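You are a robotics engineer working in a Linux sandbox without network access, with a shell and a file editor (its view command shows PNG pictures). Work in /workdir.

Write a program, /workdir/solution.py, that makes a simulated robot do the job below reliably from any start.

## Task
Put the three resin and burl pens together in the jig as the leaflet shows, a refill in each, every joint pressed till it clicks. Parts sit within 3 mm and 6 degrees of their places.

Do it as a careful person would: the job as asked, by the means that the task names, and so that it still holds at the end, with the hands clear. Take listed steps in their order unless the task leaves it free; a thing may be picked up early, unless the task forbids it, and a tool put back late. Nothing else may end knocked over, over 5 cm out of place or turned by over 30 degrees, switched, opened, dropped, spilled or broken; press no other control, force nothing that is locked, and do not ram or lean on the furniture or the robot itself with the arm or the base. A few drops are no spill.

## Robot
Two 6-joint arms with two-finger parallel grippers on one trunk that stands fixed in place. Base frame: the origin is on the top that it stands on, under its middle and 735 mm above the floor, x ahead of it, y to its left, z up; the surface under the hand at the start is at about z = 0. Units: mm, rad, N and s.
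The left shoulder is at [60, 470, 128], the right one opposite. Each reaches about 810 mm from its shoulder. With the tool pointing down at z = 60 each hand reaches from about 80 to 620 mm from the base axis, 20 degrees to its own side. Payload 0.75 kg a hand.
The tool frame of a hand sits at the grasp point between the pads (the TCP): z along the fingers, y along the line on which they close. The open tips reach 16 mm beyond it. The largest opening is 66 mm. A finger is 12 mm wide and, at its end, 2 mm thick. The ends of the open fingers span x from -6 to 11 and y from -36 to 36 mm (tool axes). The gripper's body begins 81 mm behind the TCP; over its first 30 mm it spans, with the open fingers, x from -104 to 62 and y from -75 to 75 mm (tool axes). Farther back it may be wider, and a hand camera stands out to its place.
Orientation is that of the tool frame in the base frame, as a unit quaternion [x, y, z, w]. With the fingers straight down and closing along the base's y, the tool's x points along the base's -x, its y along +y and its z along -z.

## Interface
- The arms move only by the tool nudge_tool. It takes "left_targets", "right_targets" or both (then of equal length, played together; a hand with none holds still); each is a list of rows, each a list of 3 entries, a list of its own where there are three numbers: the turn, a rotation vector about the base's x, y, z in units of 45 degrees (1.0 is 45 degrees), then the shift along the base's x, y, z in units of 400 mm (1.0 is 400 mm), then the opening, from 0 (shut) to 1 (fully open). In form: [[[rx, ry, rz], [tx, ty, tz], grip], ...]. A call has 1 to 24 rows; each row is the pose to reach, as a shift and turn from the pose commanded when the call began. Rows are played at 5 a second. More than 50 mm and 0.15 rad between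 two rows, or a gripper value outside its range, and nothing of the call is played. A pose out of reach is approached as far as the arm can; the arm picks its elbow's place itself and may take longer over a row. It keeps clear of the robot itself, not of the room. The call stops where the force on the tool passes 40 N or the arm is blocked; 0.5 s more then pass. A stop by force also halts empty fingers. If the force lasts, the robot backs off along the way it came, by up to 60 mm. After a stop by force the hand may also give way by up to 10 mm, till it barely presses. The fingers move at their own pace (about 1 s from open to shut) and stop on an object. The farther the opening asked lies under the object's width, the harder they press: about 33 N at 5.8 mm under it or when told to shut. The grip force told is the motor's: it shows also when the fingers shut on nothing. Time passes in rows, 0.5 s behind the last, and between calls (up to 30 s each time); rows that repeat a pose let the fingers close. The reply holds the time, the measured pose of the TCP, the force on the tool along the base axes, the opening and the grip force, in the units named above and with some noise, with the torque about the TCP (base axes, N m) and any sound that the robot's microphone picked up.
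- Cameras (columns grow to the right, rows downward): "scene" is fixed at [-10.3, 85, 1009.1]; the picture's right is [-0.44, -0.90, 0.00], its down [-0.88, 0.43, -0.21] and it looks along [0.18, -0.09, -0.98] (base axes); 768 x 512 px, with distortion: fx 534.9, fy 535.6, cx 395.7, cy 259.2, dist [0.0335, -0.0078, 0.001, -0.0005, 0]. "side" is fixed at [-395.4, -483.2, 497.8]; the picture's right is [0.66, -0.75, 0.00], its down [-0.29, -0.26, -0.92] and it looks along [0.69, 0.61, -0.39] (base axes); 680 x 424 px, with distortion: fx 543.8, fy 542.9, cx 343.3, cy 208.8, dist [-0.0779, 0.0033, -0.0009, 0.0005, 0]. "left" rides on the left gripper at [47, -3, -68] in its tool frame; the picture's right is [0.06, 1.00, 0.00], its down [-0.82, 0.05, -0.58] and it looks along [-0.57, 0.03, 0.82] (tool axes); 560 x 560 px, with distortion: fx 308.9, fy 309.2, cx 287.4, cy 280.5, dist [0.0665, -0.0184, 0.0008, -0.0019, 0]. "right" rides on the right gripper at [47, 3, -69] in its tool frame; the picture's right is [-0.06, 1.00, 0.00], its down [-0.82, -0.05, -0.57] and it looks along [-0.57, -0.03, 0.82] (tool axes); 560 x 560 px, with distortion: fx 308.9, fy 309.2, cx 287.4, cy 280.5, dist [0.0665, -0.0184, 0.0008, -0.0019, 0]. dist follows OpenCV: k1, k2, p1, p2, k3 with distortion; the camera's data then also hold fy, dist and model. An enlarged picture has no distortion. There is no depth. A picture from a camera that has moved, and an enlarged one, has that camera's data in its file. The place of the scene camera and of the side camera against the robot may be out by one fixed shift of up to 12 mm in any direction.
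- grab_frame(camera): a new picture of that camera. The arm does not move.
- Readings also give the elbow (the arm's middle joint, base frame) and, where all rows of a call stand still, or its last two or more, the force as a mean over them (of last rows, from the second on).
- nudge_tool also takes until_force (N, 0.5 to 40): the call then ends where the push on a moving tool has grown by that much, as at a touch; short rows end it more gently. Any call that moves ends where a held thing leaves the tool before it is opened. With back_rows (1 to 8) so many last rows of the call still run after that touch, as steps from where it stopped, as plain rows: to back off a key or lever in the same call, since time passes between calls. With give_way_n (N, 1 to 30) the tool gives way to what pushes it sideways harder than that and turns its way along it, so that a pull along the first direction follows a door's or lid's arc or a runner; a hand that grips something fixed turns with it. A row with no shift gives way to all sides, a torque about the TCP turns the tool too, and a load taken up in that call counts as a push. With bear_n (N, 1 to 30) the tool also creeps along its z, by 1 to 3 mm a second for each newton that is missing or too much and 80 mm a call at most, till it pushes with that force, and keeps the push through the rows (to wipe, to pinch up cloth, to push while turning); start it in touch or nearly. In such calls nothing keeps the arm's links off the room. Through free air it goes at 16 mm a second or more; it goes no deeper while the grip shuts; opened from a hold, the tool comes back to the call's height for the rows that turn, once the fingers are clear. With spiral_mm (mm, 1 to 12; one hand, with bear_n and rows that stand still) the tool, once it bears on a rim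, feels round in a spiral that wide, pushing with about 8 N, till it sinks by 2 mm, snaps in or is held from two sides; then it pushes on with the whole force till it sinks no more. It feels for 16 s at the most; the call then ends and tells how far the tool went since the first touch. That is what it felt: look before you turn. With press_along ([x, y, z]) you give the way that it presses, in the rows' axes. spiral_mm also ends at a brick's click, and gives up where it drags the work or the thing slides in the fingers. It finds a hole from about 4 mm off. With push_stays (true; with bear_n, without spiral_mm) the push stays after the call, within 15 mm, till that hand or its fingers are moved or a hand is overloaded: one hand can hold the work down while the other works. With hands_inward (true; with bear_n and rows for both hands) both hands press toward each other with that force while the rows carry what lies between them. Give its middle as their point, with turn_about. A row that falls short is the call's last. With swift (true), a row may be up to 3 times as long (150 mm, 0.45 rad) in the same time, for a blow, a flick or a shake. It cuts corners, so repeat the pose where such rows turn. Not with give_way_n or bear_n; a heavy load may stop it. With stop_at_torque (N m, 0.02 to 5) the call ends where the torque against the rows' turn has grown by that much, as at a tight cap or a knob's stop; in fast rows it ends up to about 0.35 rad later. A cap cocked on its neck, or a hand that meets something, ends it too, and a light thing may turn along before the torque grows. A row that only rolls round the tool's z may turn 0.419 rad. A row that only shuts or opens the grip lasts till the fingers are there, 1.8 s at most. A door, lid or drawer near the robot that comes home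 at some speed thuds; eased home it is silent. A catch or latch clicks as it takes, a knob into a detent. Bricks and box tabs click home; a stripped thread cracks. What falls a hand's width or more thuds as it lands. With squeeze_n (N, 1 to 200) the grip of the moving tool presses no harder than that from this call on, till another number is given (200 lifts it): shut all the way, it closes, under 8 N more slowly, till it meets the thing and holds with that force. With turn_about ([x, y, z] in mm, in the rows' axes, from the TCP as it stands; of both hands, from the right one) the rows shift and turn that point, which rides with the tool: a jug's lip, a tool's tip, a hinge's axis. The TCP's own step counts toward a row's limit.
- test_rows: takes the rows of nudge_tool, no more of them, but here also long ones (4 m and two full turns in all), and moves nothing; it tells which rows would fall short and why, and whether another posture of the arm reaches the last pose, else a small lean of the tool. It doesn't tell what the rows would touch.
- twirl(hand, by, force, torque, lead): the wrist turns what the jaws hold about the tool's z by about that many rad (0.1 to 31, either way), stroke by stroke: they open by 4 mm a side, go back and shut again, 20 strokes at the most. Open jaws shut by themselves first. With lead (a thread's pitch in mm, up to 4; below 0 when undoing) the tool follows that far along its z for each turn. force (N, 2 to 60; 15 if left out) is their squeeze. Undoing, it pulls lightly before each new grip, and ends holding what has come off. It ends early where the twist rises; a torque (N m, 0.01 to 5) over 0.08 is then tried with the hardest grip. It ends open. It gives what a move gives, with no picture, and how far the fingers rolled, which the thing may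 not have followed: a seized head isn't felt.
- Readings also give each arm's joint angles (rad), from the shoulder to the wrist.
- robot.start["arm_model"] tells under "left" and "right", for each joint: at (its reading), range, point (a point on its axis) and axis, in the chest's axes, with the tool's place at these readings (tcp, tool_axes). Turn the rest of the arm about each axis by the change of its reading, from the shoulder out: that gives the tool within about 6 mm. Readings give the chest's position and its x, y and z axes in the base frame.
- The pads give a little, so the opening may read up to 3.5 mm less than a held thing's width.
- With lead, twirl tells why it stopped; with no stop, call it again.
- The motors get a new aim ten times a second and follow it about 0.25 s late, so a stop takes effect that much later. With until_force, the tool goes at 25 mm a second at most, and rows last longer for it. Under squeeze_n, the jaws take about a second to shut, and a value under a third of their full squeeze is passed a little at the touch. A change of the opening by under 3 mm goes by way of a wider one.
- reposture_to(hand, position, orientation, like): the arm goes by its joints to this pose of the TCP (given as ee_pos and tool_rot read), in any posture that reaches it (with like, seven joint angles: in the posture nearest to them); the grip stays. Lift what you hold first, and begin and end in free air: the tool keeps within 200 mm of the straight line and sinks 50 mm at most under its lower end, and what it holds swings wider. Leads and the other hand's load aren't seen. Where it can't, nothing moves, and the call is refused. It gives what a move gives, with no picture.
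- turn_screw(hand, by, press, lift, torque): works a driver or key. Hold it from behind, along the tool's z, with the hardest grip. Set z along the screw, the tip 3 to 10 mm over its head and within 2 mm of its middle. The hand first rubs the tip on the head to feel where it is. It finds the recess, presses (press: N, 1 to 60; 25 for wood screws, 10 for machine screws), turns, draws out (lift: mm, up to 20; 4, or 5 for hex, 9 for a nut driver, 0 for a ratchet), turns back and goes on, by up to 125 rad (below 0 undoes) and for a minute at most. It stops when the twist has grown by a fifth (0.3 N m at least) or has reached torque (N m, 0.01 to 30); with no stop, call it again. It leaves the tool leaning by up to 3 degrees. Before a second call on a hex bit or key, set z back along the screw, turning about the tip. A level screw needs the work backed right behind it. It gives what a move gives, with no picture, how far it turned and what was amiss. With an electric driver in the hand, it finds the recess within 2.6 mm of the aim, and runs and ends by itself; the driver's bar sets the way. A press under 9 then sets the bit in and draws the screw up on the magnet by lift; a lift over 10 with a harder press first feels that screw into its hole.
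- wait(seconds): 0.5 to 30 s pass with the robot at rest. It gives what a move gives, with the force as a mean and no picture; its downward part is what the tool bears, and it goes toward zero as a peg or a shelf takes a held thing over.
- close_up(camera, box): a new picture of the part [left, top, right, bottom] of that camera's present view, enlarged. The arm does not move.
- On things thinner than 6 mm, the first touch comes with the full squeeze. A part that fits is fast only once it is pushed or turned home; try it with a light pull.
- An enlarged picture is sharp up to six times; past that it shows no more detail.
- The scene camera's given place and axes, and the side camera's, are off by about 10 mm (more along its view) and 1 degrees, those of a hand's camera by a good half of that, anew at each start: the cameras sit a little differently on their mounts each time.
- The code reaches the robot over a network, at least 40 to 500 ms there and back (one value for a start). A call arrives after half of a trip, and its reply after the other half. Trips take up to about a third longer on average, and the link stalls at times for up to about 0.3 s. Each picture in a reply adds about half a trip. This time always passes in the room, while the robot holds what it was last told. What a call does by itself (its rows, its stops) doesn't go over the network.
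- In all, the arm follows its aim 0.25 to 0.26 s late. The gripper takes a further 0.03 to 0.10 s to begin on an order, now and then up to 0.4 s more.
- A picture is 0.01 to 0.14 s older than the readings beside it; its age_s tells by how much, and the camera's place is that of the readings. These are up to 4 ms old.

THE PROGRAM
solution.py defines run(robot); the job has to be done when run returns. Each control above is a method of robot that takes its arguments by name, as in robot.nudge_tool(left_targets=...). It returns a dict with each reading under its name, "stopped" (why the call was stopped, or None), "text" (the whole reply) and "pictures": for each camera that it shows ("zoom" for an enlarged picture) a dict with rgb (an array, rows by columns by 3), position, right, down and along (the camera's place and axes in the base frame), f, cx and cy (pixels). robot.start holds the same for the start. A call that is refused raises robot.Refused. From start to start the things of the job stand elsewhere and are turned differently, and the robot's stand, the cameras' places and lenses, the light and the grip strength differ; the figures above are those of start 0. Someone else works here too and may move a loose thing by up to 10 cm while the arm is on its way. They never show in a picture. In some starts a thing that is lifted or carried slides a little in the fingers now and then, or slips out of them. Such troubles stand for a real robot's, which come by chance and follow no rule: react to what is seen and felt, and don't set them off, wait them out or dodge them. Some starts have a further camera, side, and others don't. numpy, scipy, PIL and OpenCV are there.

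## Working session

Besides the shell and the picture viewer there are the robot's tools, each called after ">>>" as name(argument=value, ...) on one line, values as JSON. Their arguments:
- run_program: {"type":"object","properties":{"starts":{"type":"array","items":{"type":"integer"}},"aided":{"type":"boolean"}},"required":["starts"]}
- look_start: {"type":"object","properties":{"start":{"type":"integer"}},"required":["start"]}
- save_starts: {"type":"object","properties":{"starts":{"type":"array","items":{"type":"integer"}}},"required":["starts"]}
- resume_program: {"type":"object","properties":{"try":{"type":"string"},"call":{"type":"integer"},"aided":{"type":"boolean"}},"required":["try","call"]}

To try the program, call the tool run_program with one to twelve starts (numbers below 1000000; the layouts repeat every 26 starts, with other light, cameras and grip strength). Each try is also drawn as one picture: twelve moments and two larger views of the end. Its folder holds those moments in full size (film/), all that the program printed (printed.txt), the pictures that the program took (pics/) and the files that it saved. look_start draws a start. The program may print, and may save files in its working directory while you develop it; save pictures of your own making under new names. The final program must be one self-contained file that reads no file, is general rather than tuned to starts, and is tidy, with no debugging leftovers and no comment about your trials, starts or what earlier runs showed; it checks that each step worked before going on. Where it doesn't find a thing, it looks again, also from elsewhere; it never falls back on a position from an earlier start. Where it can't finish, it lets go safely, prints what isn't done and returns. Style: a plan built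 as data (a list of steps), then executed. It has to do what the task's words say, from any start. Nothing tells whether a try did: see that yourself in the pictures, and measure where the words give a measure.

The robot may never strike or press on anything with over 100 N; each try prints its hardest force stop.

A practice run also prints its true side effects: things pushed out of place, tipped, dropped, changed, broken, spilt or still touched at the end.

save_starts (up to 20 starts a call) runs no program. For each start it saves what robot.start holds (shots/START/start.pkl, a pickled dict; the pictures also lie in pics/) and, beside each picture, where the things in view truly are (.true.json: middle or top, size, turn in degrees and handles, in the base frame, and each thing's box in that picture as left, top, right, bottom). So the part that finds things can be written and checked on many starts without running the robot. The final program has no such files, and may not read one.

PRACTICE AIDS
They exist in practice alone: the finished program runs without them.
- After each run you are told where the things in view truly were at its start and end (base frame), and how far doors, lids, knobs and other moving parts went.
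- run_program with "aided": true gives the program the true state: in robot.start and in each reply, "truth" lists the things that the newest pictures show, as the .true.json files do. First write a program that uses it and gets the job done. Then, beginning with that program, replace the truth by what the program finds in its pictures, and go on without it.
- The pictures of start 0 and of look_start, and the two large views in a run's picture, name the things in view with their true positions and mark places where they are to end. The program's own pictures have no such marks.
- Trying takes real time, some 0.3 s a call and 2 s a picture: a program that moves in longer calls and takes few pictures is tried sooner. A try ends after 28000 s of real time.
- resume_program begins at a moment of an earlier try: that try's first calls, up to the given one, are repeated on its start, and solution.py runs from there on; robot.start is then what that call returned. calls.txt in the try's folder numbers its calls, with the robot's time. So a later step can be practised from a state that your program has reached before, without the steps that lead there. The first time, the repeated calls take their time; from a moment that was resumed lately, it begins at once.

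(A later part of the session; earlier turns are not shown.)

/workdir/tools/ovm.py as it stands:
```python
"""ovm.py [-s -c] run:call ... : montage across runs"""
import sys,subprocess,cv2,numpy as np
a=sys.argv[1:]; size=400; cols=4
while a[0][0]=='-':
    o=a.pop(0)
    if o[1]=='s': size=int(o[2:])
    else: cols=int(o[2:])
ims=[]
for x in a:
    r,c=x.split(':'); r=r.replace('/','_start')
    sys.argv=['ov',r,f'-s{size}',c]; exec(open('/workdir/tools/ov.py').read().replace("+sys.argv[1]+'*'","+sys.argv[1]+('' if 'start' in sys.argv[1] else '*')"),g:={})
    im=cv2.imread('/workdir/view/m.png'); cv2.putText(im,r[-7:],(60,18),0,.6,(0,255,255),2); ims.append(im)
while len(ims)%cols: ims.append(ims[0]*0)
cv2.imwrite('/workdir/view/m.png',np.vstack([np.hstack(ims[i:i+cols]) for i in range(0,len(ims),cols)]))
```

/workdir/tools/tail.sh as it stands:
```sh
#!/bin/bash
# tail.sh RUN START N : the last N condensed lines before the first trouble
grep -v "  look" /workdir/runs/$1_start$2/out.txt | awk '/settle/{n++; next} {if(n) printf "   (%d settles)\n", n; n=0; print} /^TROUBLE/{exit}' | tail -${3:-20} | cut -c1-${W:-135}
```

>>> run_program(starts=[2,3,4,5,6,7,8,10,12,13,16,18])

```text
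start 2: the program ran to its end; ended at 1551 s after 807 calls; force stops 0; side effects: none; picture: runs/044_start2/film.png
truly, at the start (base frame, mm): gold nib middle [217.0, 85.0, 41.0], turned -90.0 degrees; ink refill middle [363.0, -236.0, 71.0], turned -90.0 degrees; silver nib middle [217.0, 137.0, 41.0], turned -90.0 degrees; ink refill middle [364.0, -288.0, 71.0], turned -90.0 degrees; black nib middle [217.0, 189.0, 41.0], turned -90.0 degrees; ink refill middle [364.0, -339.0, 71.0], turned -90.0 degrees; long teal barrel middle [389.0, -116.0, 47.0], turned 111.0 degrees; gold band middle [363.0, 189.0, 38.0], turned -90.0 degrees; short teal barrel middle [117.0, -137.0, 21.0], turned -164.0 degrees; gold clip cap middle [215.0, -287.0, 46.0], turned -90.0 degrees; long red barrel middle [350.0, 19.0, 47.0], turned 105.0 degrees; silver band middle [363.0, 85.0, 38.0], turned -90.0 degrees; short red barrel middle [124.0, -20.0, 21.0], turned 67.0 degrees; silver clip cap middle [215.0, -339.0, 46.0], turned -90.0 degrees; long purple barrel middle [395.0, 45.0, 47.0], turned -115.0 degrees; black band middle [363.0, 137.0, 38.0], turned -90.0 degrees
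truly, at the end (base frame, mm): gold nib middle [271.0, -13.0, 49.0], turned -102.0 degrees; ink refill middle [271.0, -13.0, 111.0], turned -22.0 degrees; silver nib middle [271.0, -75.0, 49.0], turned -100.0 degrees; ink refill middle [271.0, -76.0, 111.0], turned -76.0 degrees; black nib middle [271.0, -137.0, 49.0], turned -114.0 degrees; ink refill middle [271.0, -137.0, 111.0], turned -73.0 degrees; long teal barrel middle [271.0, -13.0, 91.0], turned 136.0 degrees; gold band middle [271.0, -13.0, 129.0], turned -117.0 degrees; short teal barrel middle [271.0, -13.0, 152.0], turned 175.0 degrees; gold clip cap middle [269.0, -13.0, 164.0], turned -90.0 degrees; long red barrel middle [271.0, -75.0, 91.0], turned 106.0 degrees; silver band middle [270.0, -75.0, 129.0], turned -140.0 degrees; short red barrel middle [270.0, -75.0, 152.0], turned 50.0 degrees; silver clip cap middle [269.0, -75.0, 164.0], turned -89.0 degrees; long purple barrel middle [271.0, -137.0, 91.0], turned -112.0 degrees; black band middle [271.0, -137.0, 129.0], turned -110.0 degrees
All three pens are done.

start 3: the program ran to its end; ended at 1642 s after 1137 calls; force stops 0; side effects: none; picture: runs/044_start3/film.png
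truly, at the start (base frame, mm): gold nib middle [217.0, 185.0, 41.0], turned -90.0 degrees; ink refill middle [362.0, -136.0, 71.0], turned -90.0 degrees; silver nib middle [217.0, 237.0, 41.0], turned -90.0 degrees; ink refill middle [364.0, -188.0, 71.0], turned -90.0 degrees; black nib middle [217.0, 289.0, 41.0], turned -90.0 degrees; ink refill middle [364.0, -239.0, 71.0], turned -90.0 degrees; long teal barrel middle [362.0, -45.0, 47.0], turned 9.0 degrees; gold band middle [363.0, 289.0, 38.0], turned -90.0 degrees; short teal barrel middle [220.0, -317.0, 7.0], turned -12.0 degrees; gold clip cap middle [215.0, -187.0, 46.0], turned -90.0 degrees; long red barrel middle [417.0, 189.0, 47.0], turned 124.0 degrees; silver band middle [363.0, 185.0, 38.0], turned -90.0 degrees; short red barrel middle [152.0, -209.0, 21.0], turned -82.0 degrees; silver clip cap middle [215.0, -239.0, 46.0], turned -90.0 degrees; long purple barrel middle [297.0, 375.0, 7.0], turned 0.0 degrees; black band middle [363.0, 237.0, 38.0], turned -90.0 degrees
truly, at the end (base frame, mm): gold nib middle [271.0, 87.0, 49.0], turned -90.0 degrees; ink refill middle [271.0, 87.0, 111.0], turned -29.0 degrees; silver nib middle [271.0, 25.0, 49.0], turned -103.0 degrees; ink refill middle [271.0, 25.0, 111.0], turned -89.0 degrees; black nib middle [271.0, -37.0, 49.0], turned -124.0 degrees; ink refill middle [270.0, -37.0, 111.0], turned -102.0 degrees; long teal barrel middle [271.0, 87.0, 91.0], turned 10.0 degrees; gold band middle [271.0, 87.0, 129.0], turned -129.0 degrees; short teal barrel middle [271.0, 87.0, 152.0], turned -163.0 degrees; gold clip cap middle [269.0, 87.0, 165.0], turned -90.0 degrees; long red barrel middle [271.0, 25.0, 91.0], turned 96.0 degrees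; silver band middle [271.0, 25.0, 129.0], turned -104.0 degrees; short red barrel middle [271.0, 25.0, 152.0], turned -86.0 degrees; silver clip cap middle [269.0, 25.0, 164.0], turned -90.0 degrees; long purple barrel middle [271.0, -37.0, 91.0], turned -150.0 degrees; black band middle [271.0, -37.0, 129.0], turned -142.0 degrees
TROUBLE purple refill it slid in the fingers
TROUBLE purple refill it slid in the fingers
TROUBLE teal short barrel no clear way for the right arm
All three pens are done.

start 4: the program ran to its end; ended at 559 s after 297 calls; force stops 0; side effects: none; picture: runs/044_start4/film.png
truly, at the start (base frame, mm): gold nib middle [217.0, -15.0, 41.0], turned -90.0 degrees; ink refill middle [363.0, -336.0, 71.0], turned -90.0 degrees; silver nib middle [217.0, 37.0, 41.0], turned -90.0 degrees; ink refill middle [364.0, -388.0, 71.0], turned -90.0 degrees; black nib middle [217.0, 89.0, 41.0], turned -90.0 degrees; ink refill middle [364.0, -439.0, 71.0], turned -90.0 degrees; long teal barrel middle [159.0, -182.0, 29.0], turned 84.0 degrees; gold band middle [363.0, 89.0, 38.0], turned -90.0 degrees; short teal barrel middle [293.0, -364.0, 39.0], turned -96.0 degrees; gold clip cap middle [215.0, -387.0, 46.0], turned -90.0 degrees; long red barrel middle [264.0, 165.0, 29.0], turned 77.0 degrees; silver band middle [363.0, -15.0, 38.0], turned -90.0 degrees; short red barrel middle [144.0, -266.0, 21.0], turned 45.0 degrees; silver clip cap middle [215.0, -439.0, 46.0], turned -90.0 degrees; long purple barrel middle [360.0, -176.0, 47.0], turned 3.0 degrees; black band middle [363.0, 37.0, 38.0], turned -90.0 degrees
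truly, at the end (base frame, mm): gold nib middle [271.0, -113.0, 49.0], turned -104.0 degrees; ink refill middle [362.0, -336.0, 71.0], turned -90.0 degrees; silver nib middle [271.0, -175.0, 49.0], turned -109.0 degrees; ink refill middle [364.0, -388.0, 71.0], turned -90.0 degrees; black nib middle [271.0, -237.0, 49.0], turned -115.0 degrees; ink refill middle [364.0, -439.0, 71.0], turned -90.0 degrees; long teal barrel middle [271.0, -113.0, 91.0], turned 70.0 degrees; gold band middle [363.0, 89.0, 38.0], turned -90.0 degrees; short teal barrel middle [293.0, -364.0, 39.0], turned -96.0 degrees; gold clip cap middle [215.0, -387.0, 46.0], turned -90.0 degrees; long red barrel middle [269.0, -181.0, 93.0], turned 88.0 degrees; silver band middle [363.0, -15.0, 38.0], turned -90.0 degrees; short red barrel middle [144.0, -266.0, 21.0], turned 45.0 degrees; silver clip cap middle [215.0, -439.0, 46.0], turned -90.0 degrees; long purple barrel middle [360.0, -176.0, 47.0], turned 3.0 degrees; black band middle [363.0, 37.0, 38.0], turned -90.0 degrees
TROUBLE red long barrel it is not where it was
TROUBLE red long barrel it is not where it was
TROUBLE red long barrel there is no way to take it
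TROUBLE red long barrel there is no way to take it
TROUBLE red long barrel there is no way to take it
Not done: the red pen, from its long barrel on (there is no way to take it).

start 5: the program ran to its end; ended at 1739 s after 1016 calls; force stops 0; side effects: none; picture: runs/044_start5/film.png
truly, at the start (base frame, mm): gold nib middle [217.0, 185.0, 41.0], turned -90.0 degrees; ink refill middle [363.0, -136.0, 71.0], turned -90.0 degrees; silver nib middle [217.0, 237.0, 41.0], turned -90.0 degrees; ink refill middle [364.0, -188.0, 71.0], turned -90.0 degrees; black nib middle [217.0, 289.0, 41.0], turned -90.0 degrees; ink refill middle [364.0, -239.0, 71.0], turned -90.0 degrees; long teal barrel middle [459.0, 297.0, 7.0], turned -89.0 degrees; gold band middle [363.0, 289.0, 38.0], turned -90.0 degrees; short teal barrel middle [408.0, -177.0, 39.0], turned 75.0 degrees; gold clip cap middle [215.0, -187.0, 46.0], turned -90.0 degrees; long red barrel middle [371.0, 58.0, 47.0], turned 34.0 degrees; silver band middle [363.0, 185.0, 38.0], turned -90.0 degrees; short red barrel middle [157.0, -262.0, 7.0], turned 84.0 degrees; silver clip cap middle [215.0, -239.0, 46.0], turned -90.0 degrees; long purple barrel middle [186.0, -84.0, 47.0], turned -171.0 degrees; black band middle [363.0, 237.0, 38.0], turned -90.0 degrees
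truly, at the end (base frame, mm): gold nib middle [271.0, 87.0, 49.0], turned -88.0 degrees; ink refill middle [271.0, 87.0, 111.0], turned -31.0 degrees; silver nib middle [271.0, 25.0, 49.0], turned -91.0 degrees; ink refill middle [271.0, 25.0, 111.0], turned -120.0 degrees; black nib middle [272.0, -37.0, 49.0], turned -99.0 degrees; ink refill middle [271.0, -37.0, 111.0], turned 80.0 degrees; long teal barrel middle [271.0, 87.0, 91.0], turned 174.0 degrees; gold band middle [271.0, 87.0, 129.0], turned -126.0 degrees; short teal barrel middle [271.0, 87.0, 152.0], turned 139.0 degrees; gold clip cap middle [269.0, 88.0, 164.0], turned -87.0 degrees; long red barrel middle [271.0, 25.0, 91.0], turned 17.0 degrees; silver band middle [271.0, 25.0, 129.0], turned -104.0 degrees; short red barrel middle [271.0, 25.0, 152.0], turned -21.0 degrees; silver clip cap middle [269.0, 25.0, 164.0], turned -88.0 degrees; long purple barrel middle [271.0, -37.0, 91.0], turned 175.0 degrees; black band middle [271.0, -37.0, 129.0], turned -132.0 degrees
All three pens are done.

start 6: the program ran to its end; ended at 1361 s after 804 calls; force stops 0; side effects: none; picture: runs/044_start6/film.png
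truly, at the start (base frame, mm): gold nib middle [217.0, 85.0, 41.0], turned -90.0 degrees; ink refill middle [363.0, -236.0, 71.0], turned -90.0 degrees; silver nib middle [217.0, 137.0, 41.0], turned -90.0 degrees; ink refill middle [364.0, -288.0, 71.0], turned -90.0 degrees; black nib middle [217.0, 189.0, 41.0], turned -90.0 degrees; ink refill middle [364.0, -339.0, 71.0], turned -90.0 degrees; long teal barrel middle [478.0, 221.0, 7.0], turned 127.0 degrees; gold band middle [363.0, 189.0, 38.0], turned -90.0 degrees; short teal barrel middle [255.0, -278.0, 39.0], turned -167.0 degrees; gold clip cap middle [215.0, -287.0, 46.0], turned -90.0 degrees; long red barrel middle [312.0, 98.0, 47.0], turned 4.0 degrees; silver band middle [363.0, 85.0, 38.0], turned -90.0 degrees; short red barrel middle [388.0, -17.0, 39.0], turned 158.0 degrees; silver clip cap middle [215.0, -339.0, 46.0], turned -90.0 degrees; long purple barrel middle [167.0, 245.0, 29.0], turned -120.0 degrees; black band middle [363.0, 137.0, 38.0], turned -90.0 degrees
truly, at the end (base frame, mm): gold nib middle [271.0, -13.0, 49.0], turned -100.0 degrees; ink refill middle [270.0, -13.0, 111.0], turned -49.0 degrees; silver nib middle [271.0, -75.0, 49.0], turned -101.0 degrees; ink refill middle [270.0, -75.0, 111.0], turned -52.0 degrees; black nib middle [271.0, -137.0, 49.0], turned -130.0 degrees; ink refill middle [271.0, -137.0, 111.0], turned -44.0 degrees; long teal barrel middle [271.0, -13.0, 91.0], turned -31.0 degrees; gold band middle [271.0, -13.0, 129.0], turned -104.0 degrees; short teal barrel middle [270.0, -13.0, 152.0], turned -140.0 degrees; gold clip cap middle [269.0, -14.0, 164.0], turned -90.0 degrees; long red barrel middle [271.0, -75.0, 91.0], turned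 -5.0 degrees; silver band middle [271.0, -75.0, 129.0], turned -115.0 degrees; short red barrel middle [271.0, -75.0, 152.0], turned 159.0 degrees; silver clip cap middle [269.0, -75.0, 164.0], turned -90.0 degrees; long purple barrel middle [271.0, -137.0, 91.0], turned -179.0 degrees; black band middle [271.0, -137.0, 129.0], turned -114.0 degrees
All three pens are done.

start 7: the program ran to its end; ended at 1394 s after 963 calls; force stops 0; side effects: none; picture: runs/044_start7/film.png
truly, at the start (base frame, mm): gold nib middle [217.0, 185.0, 41.0], turned -90.0 degrees; ink refill middle [362.0, -136.0, 71.0], turned -90.0 degrees; silver nib middle [217.0, 237.0, 41.0], turned -90.0 degrees; ink refill middle [364.0, -188.0, 71.0], turned -90.0 degrees; black nib middle [217.0, 289.0, 41.0], turned -90.0 degrees; ink refill middle [364.0, -239.0, 71.0], turned -90.0 degrees; long teal barrel middle [395.0, 264.0, 47.0], turned -105.0 degrees; gold band middle [363.0, 289.0, 38.0], turned -90.0 degrees; short teal barrel middle [406.0, -52.0, 39.0], turned 4.0 degrees; gold clip cap middle [215.0, -187.0, 46.0], turned -90.0 degrees; long red barrel middle [184.0, 375.0, 7.0], turned 15.0 degrees; silver band middle [363.0, 185.0, 38.0], turned -90.0 degrees; short red barrel middle [250.0, -249.0, 39.0], turned -79.0 degrees; silver clip cap middle [215.0, -239.0, 46.0], turned -90.0 degrees; long purple barrel middle [161.0, 173.0, 29.0], turned -28.0 degrees; black band middle [363.0, 237.0, 38.0], turned -90.0 degrees
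truly, at the end (base frame, mm): gold nib middle [271.0, 87.0, 49.0], turned -87.0 degrees; ink refill middle [270.0, 87.0, 111.0], turned -86.0 degrees; silver nib middle [271.0, 25.0, 49.0], turned -89.0 degrees; ink refill middle [270.0, 24.0, 111.0], turned -52.0 degrees; black nib middle [271.0, -37.0, 49.0], turned -114.0 degrees; ink refill middle [271.0, -37.0, 111.0], turned -54.0 degrees; long teal barrel middle [271.0, 86.0, 91.0], turned -127.0 degrees; gold band middle [271.0, 86.0, 129.0], turned -128.0 degrees; short teal barrel middle [271.0, 86.0, 152.0], turned 7.0 degrees; gold clip cap middle [269.0, 86.0, 164.0], turned -87.0 degrees; long red barrel middle [271.0, 25.0, 91.0], turned -52.0 degrees; silver band middle [271.0, 25.0, 129.0], turned -104.0 degrees; short red barrel middle [271.0, 24.0, 152.0], turned -7.0 degrees; silver clip cap middle [269.0, 24.0, 165.0], turned -90.0 degrees; long purple barrel middle [271.0, -37.0, 91.0], turned -22.0 degrees; black band middle [271.0, -37.0, 129.0], turned -137.0 degrees
TROUBLE red long barrel no clear way for the left arm
All three pens are done.

start 8: the program ran to its end; ended at 1159 s after 754 calls; force stops 0; side effects: none; picture: runs/044_start8/film.png
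truly, at the start (base frame, mm): gold nib middle [217.0, -15.0, 41.0], turned -90.0 degrees; ink refill middle [363.0, -336.0, 71.0], turned -90.0 degrees; silver nib middle [217.0, 37.0, 41.0], turned -90.0 degrees; ink refill middle [364.0, -388.0, 71.0], turned -90.0 degrees; black nib middle [217.0, 89.0, 41.0], turned -90.0 degrees; ink refill middle [364.0, -439.0, 71.0], turned -90.0 degrees; long teal barrel middle [155.0, -27.0, 29.0], turned 146.0 degrees; gold band middle [363.0, 89.0, 38.0], turned -90.0 degrees; short teal barrel middle [249.0, -523.0, 21.0], turned -113.0 degrees; gold clip cap middle [215.0, -387.0, 46.0], turned -90.0 degrees; long red barrel middle [248.0, 10.0, 47.0], turned -47.0 degrees; silver band middle [363.0, -15.0, 38.0], turned -90.0 degrees; short red barrel middle [403.0, -367.0, 39.0], turned -71.0 degrees; silver clip cap middle [215.0, -439.0, 46.0], turned -90.0 degrees; long purple barrel middle [119.0, -140.0, 29.0], turned 39.0 degrees; black band middle [363.0, 37.0, 38.0], turned -90.0 degrees
truly, at the end (base frame, mm): gold nib middle [271.0, -113.0, 49.0], turned -104.0 degrees; ink refill middle [271.0, -114.0, 111.0], turned -81.0 degrees; silver nib middle [271.0, -175.0, 49.0], turned -126.0 degrees; ink refill middle [271.0, -176.0, 111.0], turned -31.0 degrees; black nib middle [271.0, -237.0, 49.0], turned -115.0 degrees; ink refill middle [271.0, -237.0, 111.0], turned -44.0 degrees; long teal barrel middle [271.0, -113.0, 91.0], turned 130.0 degrees; gold band middle [271.0, -113.0, 129.0], turned -100.0 degrees; short teal barrel middle [271.0, -113.0, 152.0], turned 22.0 degrees; gold clip cap middle [269.0, -113.0, 164.0], turned -90.0 degrees; long red barrel middle [271.0, -175.0, 91.0],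 turned -64.0 degrees; silver band middle [271.0, -176.0, 129.0], turned -107.0 degrees; short red barrel middle [271.0, -176.0, 152.0], turned -36.0 degrees; silver clip cap middle [269.0, -176.0, 164.0], turned -90.0 degrees; long purple barrel middle [271.0, -237.0, 91.0], turned 14.0 degrees; black band middle [271.0, -237.0, 129.0], turned -109.0 degrees
TROUBLE teal refill it slid in the fingers
TROUBLE red refill it slid in the fingers
All three pens are done.

start 10: the program ran to its end; ended at 1326 s after 757 calls; force stops 0; side effects: none; picture: runs/044_start10/film.png
truly, at the start (base frame, mm): gold nib middle [217.0, 35.0, 41.0], turned -90.0 degrees; ink refill middle [363.0, -286.0, 71.0], turned -90.0 degrees; silver nib middle [217.0, 87.0, 41.0], turned -90.0 degrees; ink refill middle [364.0, -338.0, 71.0], turned -90.0 degrees; black nib middle [217.0, 139.0, 41.0], turned -90.0 degrees; ink refill middle [364.0, -389.0, 71.0], turned -90.0 degrees; long teal barrel middle [151.0, 179.0, 7.0], turned -91.0 degrees; gold band middle [363.0, 139.0, 38.0], turned -90.0 degrees; short teal barrel middle [163.0, -246.0, 21.0], turned -7.0 degrees; gold clip cap middle [215.0, -337.0, 46.0], turned -90.0 degrees; long red barrel middle [398.0, 204.0, 29.0], turned 147.0 degrees; silver band middle [363.0, 35.0, 38.0], turned -90.0 degrees; short red barrel middle [462.0, -390.0, 21.0], turned 63.0 degrees; silver clip cap middle [215.0, -389.0, 46.0], turned -90.0 degrees; long purple barrel middle [194.0, -127.0, 47.0], turned -169.0 degrees; black band middle [363.0, 87.0, 38.0], turned -90.0 degrees
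truly, at the end (base frame, mm): gold nib middle [271.0, -63.0, 49.0], turned -101.0 degrees; ink refill middle [271.0, -64.0, 111.0], turned -59.0 degrees; silver nib middle [271.0, -125.0, 49.0], turned -104.0 degrees; ink refill middle [271.0, -126.0, 111.0], turned -66.0 degrees; black nib middle [271.0, -187.0, 49.0], turned -126.0 degrees; ink refill middle [270.0, -187.0, 111.0], turned -49.0 degrees; long teal barrel middle [271.0, -63.0, 91.0], turned -15.0 degrees; gold band middle [271.0, -63.0, 129.0], turned -113.0 degrees; short teal barrel middle [271.0, -63.0, 152.0], turned 29.0 degrees; gold clip cap middle [269.0, -64.0, 164.0], turned -90.0 degrees; long red barrel middle [271.0, -126.0, 91.0], turned 62.0 degrees; silver band middle [271.0, -126.0, 129.0], turned -93.0 degrees; short red barrel middle [271.0, -126.0, 152.0], turned 109.0 degrees; silver clip cap middle [269.0, -126.0, 164.0], turned -90.0 degrees; long purple barrel middle [271.0, -187.0, 91.0], turned 164.0 degrees; black band middle [270.0, -187.0, 129.0], turned -105.0 degrees
All three pens are done.

start 12: the program ran to its end; ended at 1801 s after 959 calls; force stops 0; side effects: none; picture: runs/044_start12/film.png
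truly, at the start (base frame, mm): gold nib middle [217.0, 185.0, 41.0], turned -90.0 degrees; ink refill middle [363.0, -136.0, 71.0], turned -90.0 degrees; silver nib middle [217.0, 237.0, 41.0], turned -90.0 degrees; ink refill middle [364.0, -188.0, 71.0], turned -90.0 degrees; black nib middle [217.0, 289.0, 41.0], turned -90.0 degrees; ink refill middle [364.0, -239.0, 71.0], turned -90.0 degrees; long teal barrel middle [136.0, 29.0, 29.0], turned 85.0 degrees; gold band middle [363.0, 289.0, 38.0], turned -90.0 degrees; short teal barrel middle [403.0, -223.0, 39.0], turned -66.0 degrees; gold clip cap middle [215.0, -187.0, 46.0], turned -90.0 degrees; long red barrel middle [151.0, 240.0, 7.0], turned -93.0 degrees; silver band middle [363.0, 185.0, 38.0], turned -90.0 degrees; short red barrel middle [130.0, -174.0, 21.0], turned 33.0 degrees; silver clip cap middle [215.0, -239.0, 46.0], turned -90.0 degrees; long purple barrel middle [311.0, 374.0, 29.0], turned -160.0 degrees; black band middle [363.0, 237.0, 38.0], turned -90.0 degrees
truly, at the end (base frame, mm): gold nib middle [271.0, 87.0, 49.0], turned -90.0 degrees; ink refill middle [270.0, 86.0, 111.0], turned -45.0 degrees; silver nib middle [271.0, 25.0, 49.0], turned -93.0 degrees; ink refill middle [271.0, 25.0, 111.0], turned -75.0 degrees; black nib middle [271.0, -37.0, 49.0], turned -117.0 degrees; ink refill middle [271.0, -38.0, 111.0], turned -71.0 degrees; long teal barrel middle [271.0, 87.0, 91.0], turned 99.0 degrees; gold band middle [271.0, 86.0, 129.0], turned -126.0 degrees; short teal barrel middle [271.0, 86.0, 152.0], turned 3.0 degrees; gold clip cap middle [269.0, 86.0, 164.0], turned -90.0 degrees; long red barrel middle [271.0, 25.0, 91.0], turned -10.0 degrees;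 silver band middle [270.0, 25.0, 129.0], turned -109.0 degrees; short red barrel middle [270.0, 25.0, 152.0], turned 53.0 degrees; silver clip cap middle [269.0, 25.0, 164.0], turned -91.0 degrees; long purple barrel middle [271.0, -37.0, 91.0], turned 130.0 degrees; black band middle [271.0, -37.0, 129.0], turned -139.0 degrees
TROUBLE black clip cap it has not clicked
All three pens are done.

start 13: the program ran to its end; ended at 1666 s after 927 calls; force stops 0; side effects: none; picture: runs/044_start13/film.png
truly, at the start (base frame, mm): gold nib middle [217.0, 185.0, 41.0], turned -90.0 degrees; ink refill middle [363.0, -136.0, 71.0], turned -90.0 degrees; silver nib middle [217.0, 237.0, 41.0], turned -90.0 degrees; ink refill middle [364.0, -188.0, 71.0], turned -90.0 degrees; black nib middle [217.0, 289.0, 41.0], turned -90.0 degrees; ink refill middle [364.0, -239.0, 71.0], turned -90.0 degrees; long teal barrel middle [151.0, 143.0, 7.0], turned -90.0 degrees; gold band middle [363.0, 289.0, 38.0], turned -90.0 degrees; short teal barrel middle [463.0, -229.0, 21.0], turned 148.0 degrees; gold clip cap middle [215.0, -187.0, 46.0], turned -90.0 degrees; long red barrel middle [390.0, 376.0, 29.0], turned -25.0 degrees; silver band middle [363.0, 185.0, 38.0], turned -90.0 degrees; short red barrel middle [254.0, -176.0, 39.0], turned -44.0 degrees; silver clip cap middle [215.0, -239.0, 46.0], turned -90.0 degrees; long purple barrel middle [185.0, -68.0, 47.0], turned -68.0 degrees; black band middle [363.0, 237.0, 38.0], turned -90.0 degrees
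truly, at the end (base frame, mm): gold nib middle [271.0, 87.0, 49.0], turned -88.0 degrees; ink refill middle [270.0, 87.0, 111.0], turned -97.0 degrees; silver nib middle [271.0, 25.0, 49.0], turned -92.0 degrees; ink refill middle [271.0, 25.0, 111.0], turned -74.0 degrees; black nib middle [271.0, -36.0, 49.0], turned -117.0 degrees; ink refill middle [270.0, -37.0, 111.0], turned -44.0 degrees; long teal barrel middle [270.0, 87.0, 91.0], turned 70.0 degrees; gold band middle [270.0, 87.0, 129.0], turned -125.0 degrees; short teal barrel middle [270.0, 87.0, 152.0], turned -155.0 degrees; gold clip cap middle [269.0, 87.0, 165.0], turned -87.0 degrees; long red barrel middle [271.0, 25.0, 91.0], turned -84.0 degrees; silver band middle [271.0, 25.0, 129.0], turned -105.0 degrees; short red barrel middle [271.0, 25.0, 152.0], turned -19.0 degrees; silver clip cap middle [269.0, 25.0, 164.0], turned -90.0 degrees; long purple barrel middle [271.0, -37.0, 91.0], turned -86.0 degrees; black band middle [271.0, -37.0, 129.0], turned -137.0 degrees
All three pens are done.

start 16: the program ran to its end; ended at 1467 s after 798 calls; force stops 0; side effects: pn cap teal is still touched; picture: runs/044_start16/film.png
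truly, at the start (base frame, mm): gold nib middle [217.0, 185.0, 41.0], turned -90.0 degrees; ink refill middle [362.0, -136.0, 71.0], turned -90.0 degrees; silver nib middle [217.0, 237.0, 41.0], turned -90.0 degrees; ink refill middle [364.0, -188.0, 71.0], turned -90.0 degrees; black nib middle [217.0, 289.0, 41.0], turned -90.0 degrees; ink refill middle [364.0, -239.0, 71.0], turned -90.0 degrees; long teal barrel middle [402.0, 165.0, 47.0], turned 113.0 degrees; gold band middle [363.0, 289.0, 38.0], turned -90.0 degrees; short teal barrel middle [200.0, 49.0, 39.0], turned -1.0 degrees; gold clip cap middle [215.0, -187.0, 46.0], turned -90.0 degrees; long red barrel middle [150.0, 18.0, 7.0], turned -101.0 degrees; silver band middle [363.0, 185.0, 38.0], turned -90.0 degrees; short red barrel middle [149.0, -272.0, 21.0], turned 94.0 degrees; silver clip cap middle [215.0, -239.0, 46.0], turned -90.0 degrees; long purple barrel middle [185.0, 272.0, 47.0], turned -154.0 degrees; black band middle [363.0, 237.0, 38.0], turned -90.0 degrees
truly, at the end (base frame, mm): gold nib middle [271.0, 87.0, 49.0], turned -86.0 degrees; ink refill middle [271.0, 87.0, 111.0], turned -19.0 degrees; silver nib middle [271.0, 25.0, 49.0], turned -101.0 degrees; ink refill middle [271.0, 25.0, 111.0], turned -82.0 degrees; black nib middle [271.0, -37.0, 49.0], turned -170.0 degrees; ink refill middle [271.0, -37.0, 111.0], turned -82.0 degrees; long teal barrel middle [271.0, 87.0, 91.0], turned 101.0 degrees; gold band middle [271.0, 87.0, 129.0], turned -124.0 degrees; short teal barrel middle [271.0, 87.0, 152.0], turned 95.0 degrees; gold clip cap middle [274.0, 26.0, 269.0], turned -75.0 degrees; long red barrel middle [271.0, 25.0, 91.0], turned 168.0 degrees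; silver band middle [271.0, 25.0, 129.0], turned -104.0 degrees; short red barrel middle [271.0, 25.0, 152.0], turned 93.0 degrees; silver clip cap middle [215.0, -239.0, 46.0], turned -90.0 degrees; long purple barrel middle [271.0, -37.0, 91.0], turned -156.0 degrees; black band middle [271.0, -37.0, 129.0], turned -110.0 degrees
TROUBLE gold clip cap it sits badly in the fingers
TROUBLE gold clip cap it sits badly in the fingers
TROUBLE gold clip cap it sits badly in the fingers
TROUBLE gold clip cap it sits badly in the fingers
TROUBLE gold clip cap it sits badly in the fingers
Not done: the teal pen, from its clip cap on (it sits badly in the fingers).

start 18: the program ran to its end; ended at 917 s after 532 calls; force stops 0; side effects: pn refill purple is still touched; picture: runs/044_start18/film.png
truly, at the start (base frame, mm): gold nib middle [217.0, -65.0, 41.0], turned -90.0 degrees; ink refill middle [363.0, -386.0, 71.0], turned -90.0 degrees; silver nib middle [217.0, -13.0, 41.0], turned -90.0 degrees; ink refill middle [364.0, -437.0, 71.0], turned -90.0 degrees; black nib middle [217.0, 39.0, 41.0], turned -90.0 degrees; ink refill middle [364.0, -489.0, 71.0], turned -90.0 degrees; long teal barrel middle [148.0, -130.0, 7.0], turned -90.0 degrees; gold band middle [363.0, 39.0, 38.0], turned -90.0 degrees; short teal barrel middle [355.0, -199.0, 39.0], turned 76.0 degrees; gold clip cap middle [215.0, -437.0, 46.0], turned -90.0 degrees; long red barrel middle [401.0, -148.0, 47.0], turned 87.0 degrees; silver band middle [363.0, -65.0, 38.0], turned -90.0 degrees; short red barrel middle [377.0, -251.0, 39.0], turned 109.0 degrees; silver clip cap middle [215.0, -489.0, 46.0], turned -90.0 degrees; long purple barrel middle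 [360.0, -356.0, 47.0], turned -88.0 degrees; black band middle [363.0, -13.0, 38.0], turned -90.0 degrees
truly, at the end (base frame, mm): gold nib middle [271.0, -163.0, 49.0], turned -104.0 degrees; ink refill middle [271.0, -164.0, 111.0], turned -45.0 degrees; silver nib middle [271.0, -225.0, 49.0], turned -116.0 degrees; ink refill middle [273.0, -222.0, 111.0], turned -48.0 degrees; black nib middle [271.0, -287.0, 49.0], turned -124.0 degrees; ink refill middle [280.0, -280.0, 206.0], turned -89.0 degrees; long teal barrel middle [271.0, -163.0, 91.0], turned 97.0 degrees; gold band middle [271.0, -163.0, 129.0], turned -97.0 degrees; short teal barrel middle [355.0, -199.0, 39.0], turned 76.0 degrees; gold clip cap middle [215.0, -437.0, 46.0], turned -90.0 degrees; long red barrel middle [272.0, -223.0, 91.0], turned 91.0 degrees; silver band middle [273.0, -222.0, 129.0], turned -86.0 degrees; short red barrel middle [377.0, -251.0, 39.0], turned 109.0 degrees; silver clip cap middle [215.0, -489.0, 46.0], turned -90.0 degrees; long purple barrel middle [274.0, -285.0, 91.0], turned 44.0 degrees; black band middle [276.0, -283.0, 128.0], turned -117.0 degrees
TROUBLE purple refill it slid in the fingers
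TROUBLE purple refill it slid in the fingers
TROUBLE purple refill it slid in the fingers
TROUBLE purple refill it slid in the fingers
TROUBLE purple refill it slid in the fingers
Not done: the purple pen, from its refill on (it slid in the fingers).
```

```bash
cd /workdir; for s in 4 16; do echo "#### $s"; sh tools/tail.sh 044 $s 34; done; grep -A14 -m1 TROUBLE runs/044_start4/out.txt | cut -c1-140
```

```text
#### 4
   aim 1.6 15.8 askew
   (2 settles)
   fit 173 held red long barrel 48/63 [-19.8  -0.1  73.8] axis [0.4 0.7] change [-0. -0. -0.] [ 0.   0.1 -0. ]
   fit 173 silver nib 41/61 [-19.4   0.1  28.5] axis [-0.  -0.5] moved [ 0.1 -0.1 -0.1]
   aim 0.7 3.3 
   (3 settles)
   fit 176 held red long barrel 58/76 [-17.3   2.8  70.6] axis [-1.9 -3.2] change [-0.7 -4.6 -0. ] [ 3.9 -0.4 -3.3]
   fit 176 silver nib 44/62 [-19.4   0.2  28.5] axis [-0.1 -0.5] moved [-0.1  0.  -0. ]
   aim 3.7 0.1 askew
   (7 settles)
   fit 184 held red long barrel 54/68 [-19.3  -0.5  75.5] axis [0.3 0.2] change [ 0.  -0.1 -0. ] [ 0.1  0.  -0. ]
   fit 184 silver nib 51/65 [-19.3   0.5  28.5] axis [-0.2 -0.6] moved [ 0.1  0.3 -0. ]
   aim 1.2 5.0 
   (3 settles)
   fit 187 held red long barrel 51/68 [-19.    0.3  76.2] axis [-0.1  0.2] change [ 0.  0. -0.] [0. 0. 0.]
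   fit 187 silver nib 62/80 [-19.1   0.6  28.5] axis [-0.2 -0.6] moved [0.3 0.1 0. ]
   aim 0.7 5.7 
   dip [ 0.   0.1 -3.2]
   bear 3 [1.2 1.8 4.5] [0.2 0.2] [ -2.  -10.4  11.3   5.3  -4.7  -7.1] 14.7
   bear 6 [0.7 2.  4.5] [ 0.2 -0.2] [-1.9 -4.7  5.9 -0.   1.1 -9. ] 14.7
   bear 9 [0.4 1.  4.4] [-0.  -0.2] [ 2.1 -2.   2.4 -8.8 -0.6 12.1] 14.7
   bear 12 [0.5 0.4 4.5] [-0.  -0.1] [ 1.4 -0.6  2.  -2.8 -1.   3.9] 14.7
   bear 14 [0.4 0.2 4.4] [-0.1 -0.2] [ 1.5  1.4 -1.4 -4.8  2.9  7. ] 14.7
   bear 16 [ 0.2 -0.3  4.2] [-0.  -0.1] [ 1.1  1.6 -0.9  0.2  0.7 -2.2] 14.7
   bear 18 [-0.1 -1.1  3.8] [-0.1  0.2] [ 0.1  2.2 -0.4  5.9 -2.8 -3.7] 14.7
   bear 20 [-0.8 -2.1  3.2] [0.2 0.4] [ 1.6  2.   0.4  6.3 -9.7 -3.4] 14.7
   bear 23 [-0.7 -2.5  2.8] [0.1 0.5] [  2.6   2.8   0.9   7.  -12.2   1. ] 14.7
   bear 26 [-1.8 -5.4 -0.2] [0.3 1. ] [  6.    2.2  -4.6   7.5 -16.5   7.1] 14.8
   bear 29 [ -5.5 -12.6 -13.4] [1.5 2.6] [ 10.2 -11.4 -17.7  18.  -23.6  -0.1] 14.6
   bear 0 [ -0.8  -0.2 -11.7] [0.2 0.1] [ -1.2   4.9   3.9   7.7  -9.9 -13.3] 14.0
   fit 201 held red long barrel 47/107 [-15.4  11.2  54.4] axis [ -5.3 -14.2] change [ -0.3 -15.5   0. ] [12.8 -0.5  4.4]
   (1 settles)
   fit 204 red long barrel 58/153 [-19.4   0.2  61.9] axis [0.2 0.5] moved [ 0.1  0.9 -0.1]
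TROUBLE red long barrel it is not where it was
#### 16
   width 14.6 hold error [-0.5  0.2 -0.7]
   fit 736 held purple short barrel 72/81 [-21.5 -63.5 131.7] axis [-3.5 -1.9] change [ 0.5 -1.5 -0. ] [ 1.4  0.3 -0.7]
   (1 settles)
   ! call 737 ['heard: pop'] None
   (1 settles)
   fit 740 purple short barrel 89/128 [-20.8 -63.  132.9] axis [-0.9 -0.5] moved [-2.3 -1.5  0.9]
   take purple short barrel right (27, 0, 0) roll 120 cost 0.13
   fit 745 purple short barrel 81/129 [-20.2 -62.8 133.1] axis [-1.5 -0.8] moved [ 0.1 -0.   0.2]
   fit 747 purple short barrel 121/128 [-19.7 -62.6 133. ] axis [-2.  -1.4] moved [ 0.2 -0.1 -0.1]
   (1 settles)
   width 14.6 hold error [0.4 0.1 1. ]
   ! call 751 ['heard: snap'] None
   bear 3 [-2.1 -1.4 -0.5] [-0.   0.4] [ -4.3   3.4 -12.2   3.2   3.2  -2.6] 14.6
   bear 5 [-1.6 -0.6 -0.6] [0.  0.1] [-3.   3.  -7.1  1.   2.  -2.6] 14.6
   bear 3 [-1.5 -0.5 -0.4] [0.1 0.3] [-2.9  0.4 -1.9  1.  -2.9 -0.6] 14.6
   bear 3 [-1.6 -0.7 -0.4] [0.1 0.3] [-2.9  0.1 -1.8  1.  -3.8 -0.6] 14.6
   bear 0 [-1.2 -0.2 -0.3] [-0.1  0.2] [-3.5 -0.5 -0.7  2.7 -2.2 -0.6] 14.6
   fit 756 held purple short barrel 78/80 [-19.9 -62.  131.6] axis [-0.1  0.2] change [-0.  0.  0.] [-0.3  0.1 -0.2]
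   (1 settles)
   fit 759 purple short barrel 118/128 [-19.4 -61.7 131.8] axis [0.  0.1] moved [-0.3  0.3 -0.2]
   stands [-0.3  0.3 -0.2] 0.0
== checkpoint 759 gold clip cap fit cpu 93
   take gold clip cap right (np.float64(17.051329814649897), 36, 26) roll 0 cost 3.14
   fit 765 gold clip cap 98/110 [ -73.  -211.9   47.3] axis [ 0.  -0.1] moved [-0.   0.1  0. ]
   fit 767 gold clip cap 78/89 [ -73.2 -212.    47.2] axis [-0.1  0. ] moved [-0.2 -0.1 -0.1]
   (3 settles)
   width 13.0 hold error [ 0.3 -0.1  0.4]
== checkpoint 773 gold clip cap held cpu 93
   put roll 0 cost 0.68
   fit 776 held gold clip cap 53/69 [-17.9  -1.7 273. ] axis [9.1 4.2] change [ 0.5 -1.8 11.7] [-0.1 -0.  -2.9]
   fit 776 jig 16/21 [0.  0.1 0. ] axis [0. 0.] 0.0
   fit 777 teal short barrel 112/129 [-19.2  62.2 131.5] axis [ 0.1 -0.2] moved [-0.2  0.1 -0.1]
   put roll 0 cost inf
TROUBLE gold clip cap it sits badly in the fingers
TROUBLE red long barrel it is not where it was
== checkpoint 204 trouble cpu 24
== checkpoint 207 red long barrel fit cpu 24
   look 210 right 214/253 [ 0.2  0.1 -0.1] [ 0.5 -0.4  0.3]
   fit 211 silver nib 45/114 [-18.8   0.2  28.4] axis [-0.4 -0.5] moved [ 0.1 -0.4 -0.1]
   fit 211 red long barrel 39/153 [-18.8  -0.1  62.1] axis [-0.2  0.2] moved [ 0.4  0.3 -0.4]
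   fit 211 red long barrel 35/153 [-20.5  -1.1  66.1] axis [-2.3 -3. ] moved [-3.4 -3.8 -0.5]
   fit 211 red long barrel 30/153 [-20.4  -2.1  70.3] axis [-2.3 -2.9] moved [-3.4 -4.7 -0.4]
   look 213 right 251/267 [ 0. -0. -0.] [-0.2 -0.  -0.2]
   spot red short barrel 0.39 [ 6.4 18.  30. ] (array([ 8.8, 21.2, 26.1]), 90)
   look 216 right 377/413 [-0.1 -0.  -0. ] [-0.1  0.3 -0.1]
   spot red short barrel 0.34 [ 10.1 -28.   30. ] (array([ 10.6, -25.4,  26.2]), 90)
   look 220 right 170/182 [ 0.1 -0.1  0. ] [-0.2 -0.2 -0.3]
   look 223 left 264/271 [-0. -0. -0.] [-0.9  0.1 -0.5]
   look 226 right 141/146 [-0.1  0.1 -0.2] [-0.1  0.6  0.6]
```

```bash
cd /workdir && for s in 18 8 3; do echo "#### $s"; sh tools/tail.sh 044 $s 12; done; grep -h "held purple refill" runs/044_start18/out.txt | cut -c1-140
```

```text
#### 18
   fit 437 black band 125/168 [-19.  -61.8 111.5] axis [-0.  -0.3] moved [0.  0.1 0. ]
   aim 1.1 5.7 
   (2 settles)
   fit 439 held purple refill 41/49 [-19.4 -62.  150.9] axis [0.1 0.2] change [ 0.  0. -0.] [ 0. -0. -0.]
   fit 439 black band 135/173 [-19.  -61.7 111.5] axis [ 0.  -0.3] moved [-0.  0.  0.]
   aim 0.7 5.4 
   dip [-0.1 -0.3 -7. ]
   dip [ -0.4  -0.6 -13.6]
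   dip [  1.1   0.1 -17.9]
   dip [  0.7  -0.3 -22.7]
   fit 444 held purple refill 12/18 [-18.3 -61.7 122.5] axis [4.4 4.2] change [ 0.  -0.3  0. ] [ 0.3  0.1 -0.3]
TROUBLE purple refill it slid in the fingers
#### 8
   fit 358 held teal refill 44/45 [-18.7  61.9 151.9] axis [ 0.  -0.1] change [ 0.   0.1 -0. ] [-0.1  0.  -0. ]
   fit 358 gold band 124/177 [-18.5  61.7 111.2] axis [ 0.  -0.3] moved [ 0.3 -0.2  0. ]
   aim 1.4 6.7 
   (3 settles)
   fit 361 held teal refill 41/44 [-18.7  61.2 151.3] axis [0. 0.] change [0. 0. 0.] [-0.  0. -0.]
   fit 361 gold band 124/171 [-18.6  61.8 111.2] axis [ 0.1 -0.1] moved [0.  0.2 0. ]
   aim 0.5 6.2 
   dip [-0.6  0.5 -8.4]
   dip [ -1.3   0.6 -13.8]
   dip [ -0.5   0.5 -21. ]
   fit 365 held teal refill 13/18 [-18.6  62.5 124.5] axis [2. 3.] change [-0. -0. -0.] [ 0.1 -0.  -0. ]
TROUBLE teal refill it slid in the fingers
#### 3
   fit 611 black band 99/167 [-19.1 -61.4 111.4] axis [ 0.  -0.3] moved [ 0.1  0.1 -0. ]
   aim 1.1 4.5 
   (5 settles)
   fit 616 held purple refill 36/42 [-19.6 -62.2 148.8] axis [0.3 0.5] change [0. 0. 0.] [-0.  0.  0.]
   fit 616 black band 98/163 [-19.3 -61.5 111.4] axis [-0.1 -0.5] moved [-0.2 -0.3 -0. ]
   aim 0.3 3.4 
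   dip [-0.2 -0.7 -7.7]
   dip [ -1.5  -2.7 -12.2]
   dip [ -0.7  -1.7 -18. ]
   dip [ -0.9  -1.8 -23.7]
   fit 621 held purple refill 14/15 [-19.8 -62.4 121.6] axis [1.8 3.4] change [ 0.  -0.2  0. ] [ 0.2  0.  -0.1]
TROUBLE purple refill it slid in the fingers
   fit 431 held purple refill 40/50 [  26.3 -108.5  218.3] axis [-8.9 -7.5] change [-0.1  0.7 -0. ] [-0.8 -0.1 -0.6]
   fit 434 held purple refill 32/46 [-19.8 -63.4 168.5] axis [ 0.4 -0.3] change [ 0.  0. -0.] [-0.  -0.  -0.1]
   fit 437 held purple refill 38/50 [-20.8 -63.  151.2] axis [0.3 0.4] change [-0.   0.1  0. ] [-0.1 -0.  -0. ]
   fit 439 held purple refill 41/49 [-19.4 -62.  150.9] axis [0.1 0.2] change [ 0.  0. -0.] [ 0. -0. -0.]
   fit 444 held purple refill 12/18 [-18.3 -61.7 122.5] axis [4.4 4.2] change [ 0.  -0.3  0. ] [ 0.3  0.1 -0.3]
   fit 449 held purple refill 39/49 [ 39.6 -88.1 218.1] axis [ -6.4 -10.9] change [-0.  -1.3 -0. ] [ 1.6 -0.   0.1]
   fit 452 held purple refill 41/47 [-15.8 -58.  170.2] axis [1.9 1. ] change [ 0.  0. -0.] [-0.  0.  0.]
   fit 455 held purple refill 39/48 [-16.  -59.6 149. ] axis [0.7 0.5] change [-0.   0.1 -0. ] [-0.1 -0.  -0. ]
   fit 459 held purple refill 10/18 [-16.1 -59.9 124.1] axis [4.5 4.1] change [0.  0.1 0. ] [-0.1  0.  -0.1]
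   fit 464 held purple refill 37/48 [  13.  -117.9  218.6] axis [-12.1  -4.4] change [ 0.  -0.1  0. ] [ 0.1  0.  -0. ]
   fit 467 held purple refill 37/50 [-15.  -58.2 169.4] axis [2.7 2.3] change [-0.  0.  0.] [-0. -0.  0.]
   fit 472 held purple refill 41/49 [-15.1 -57.4 149.9] axis [0.4 0.2] change [ 0.   0.1 -0. ] [-0.1  0.  -0. ]
   fit 477 held purple refill 13/27 [-14.8 -57.6 121.8] axis [4.9 4.6] change [-0.5  0.3  0. ] [-0.3 -0.2  0. ]
   fit 482 held purple refill 37/48 [ 51.6 -60.1 217. ] axis [ -2.  -12.5] change [ 0.  -0.1  0. ] [0.1 0.  0.1]
   fit 485 held purple refill 40/49 [-10.4 -57.  168.7] axis [3.4 2.6] change [ 0.   0.1 -0. ] [-0.1  0.  -0. ]
   fit 489 held purple refill 38/50 [-14.6 -57.7 150.2] axis [0.6 0.4] change [-0.  0. -0.] [-0.  -0.1  0. ]
   fit 493 held purple refill 11/18 [-14.1 -57.9 124.3] axis [4.5 4.1] change [0.  0.1 0. ] [-0.1  0.  -0.1]
   fit 498 held purple refill 40/48 [  -9.9 -122.7  218.9] axis [-12.8   0.1] change [ 0.  -0.1  0. ] [0.  0.  0.2]
   fit 501 held purple refill 44/50 [-12.9 -57.7 167.4] axis [3.1 2.6] change [-0. -0.  0.] [ 0. -0.  0.]
   fit 512 held purple refill 39/49 [-15.5 -57.1 151.6] axis [0.5 0.1] change [ 0.   0.1 -0. ] [-0.1  0.  -0. ]
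   fit 526 held purple refill 42/49 [-14.4 -57.4 151.1] axis [0.2 0.3] change [-0. -0. -0.] [ 0. -0.  0.]
   fit 530 held purple refill 13/23 [-14.2 -57.2 124.1] axis [4.6 3.7] change [ 0.2  0.2 -0. ] [-0.2  0.2  0. ]
```

```bash
cd /workdir && python3 tools/ovm.py -s400 -c4 044/4:173 044/4:176 044/4:184 044/4:187 044/4:201 044/4:204 044/16:767 044/16:776; grep -A12 "take red long" runs/044_start4/out.txt | head -24| cut -c1-140;  grep  "held gold clip" runs/044_start16/out.txt | cut -c1-140
```

```text
   take red long barrel right (42, 36, 0) roll 75 cost 1.58
   look 156 right 65/72 [ 0.  -0.1  0. ] [-0.5  0.1 -0.9]
   fit 157 red long barrel 103/152 [-26.3 340.4   0.6] axis [-0.2  0.1] moved [-0.3  0.8  0.7]
   fit 159 red long barrel 103/153 [-25.9 341.9   0.8] axis [-0.3 -0.1] moved [0.3 1.3 0.3]
   settle 161 [ 0.8 -0.6 -4.7]
   settle 162 [ 0.2  0.8 -1.1]
   width 14.7 hold error [ 1.   0.1 -1.1]
== checkpoint 164 red long barrel held cpu 21
   put roll 70 cost 0.12
   look 166 right 210/242 [-0.   0.   0.1] [ 0.  -0.1  0.4]
   fit 167 held red long barrel 108/118 [ 30.4 -30.5 125.8] axis [ 7.9 22.3] change [-0.3  0.5  0. ] [-2.1 -0.1 -0.3]
   fit 167 jig 89/102 [-0.2 -0.2  0.4] axis [-0.  0.] -0.0
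   fit 168 silver nib 108/116 [-19.5   0.   28.7] axis [ 0.1 -0.5] moved [-0.3 -0.3  0.3]
--
   take red long barrel right None roll 0 cost 3.33
   look 246 right 158/168 [ 0. -0.  0.] [ 0.1 -0.3 -0.1]
   fit 247 red long barrel 9/154 [42.9 92.  27.2] axis [-29.4 -49.1] moved [ 2.4  0.1 -0.2]
TROUBLE red long barrel it is not where it was
== checkpoint 247 trouble cpu 39
== checkpoint 249 red long barrel fit cpu 39
   look 254 left 221/253 [ 0.3 -0.1 -0.1] [ 0.4 -3.5 -2.6]
   fit 255 red long barrel 0/128 [42.7 90.5 26.9] axis [-31.7 -47.7] moved [ 0. -0.  0.]
   look 260 right 383/407 [0.1 0.  0. ] [-0.3 -0.2  0.2]
   spot red long barrel 0.37 [ 10.2 -28.3  30. ] (array([ 15.7, -31.1,  26. ]), 89)
   fit 776 held gold clip cap 53/69 [-17.9  -1.7 273. ] axis [9.1 4.2] change [ 0.5 -1.8 11.7] [-0.1 -0.  -2.9]
   fit 781 held gold clip cap 60/73 [-14.9   1.  269. ] axis [8.4 4.9] change [-0.1 -0.1  0.1] [ 0. -0. -0.]
   fit 786 held gold clip cap 60/74 [-14.1   2.1 267.9] axis [8.4 5. ] change [-0.1  0.   0. ] [-0. -0.  0.]
   fit 791 held gold clip cap 61/74 [-14.1   1.6 267.6] axis [8.7 4.9] change [-0.   0.  -0.1] [-0. -0.  0.]
   fit 796 held gold clip cap 59/74 [-14.1   1.4 270.2] axis [8.6 4.6] change [ 0.  -0.1  0. ] [0. 0. 0.]
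```

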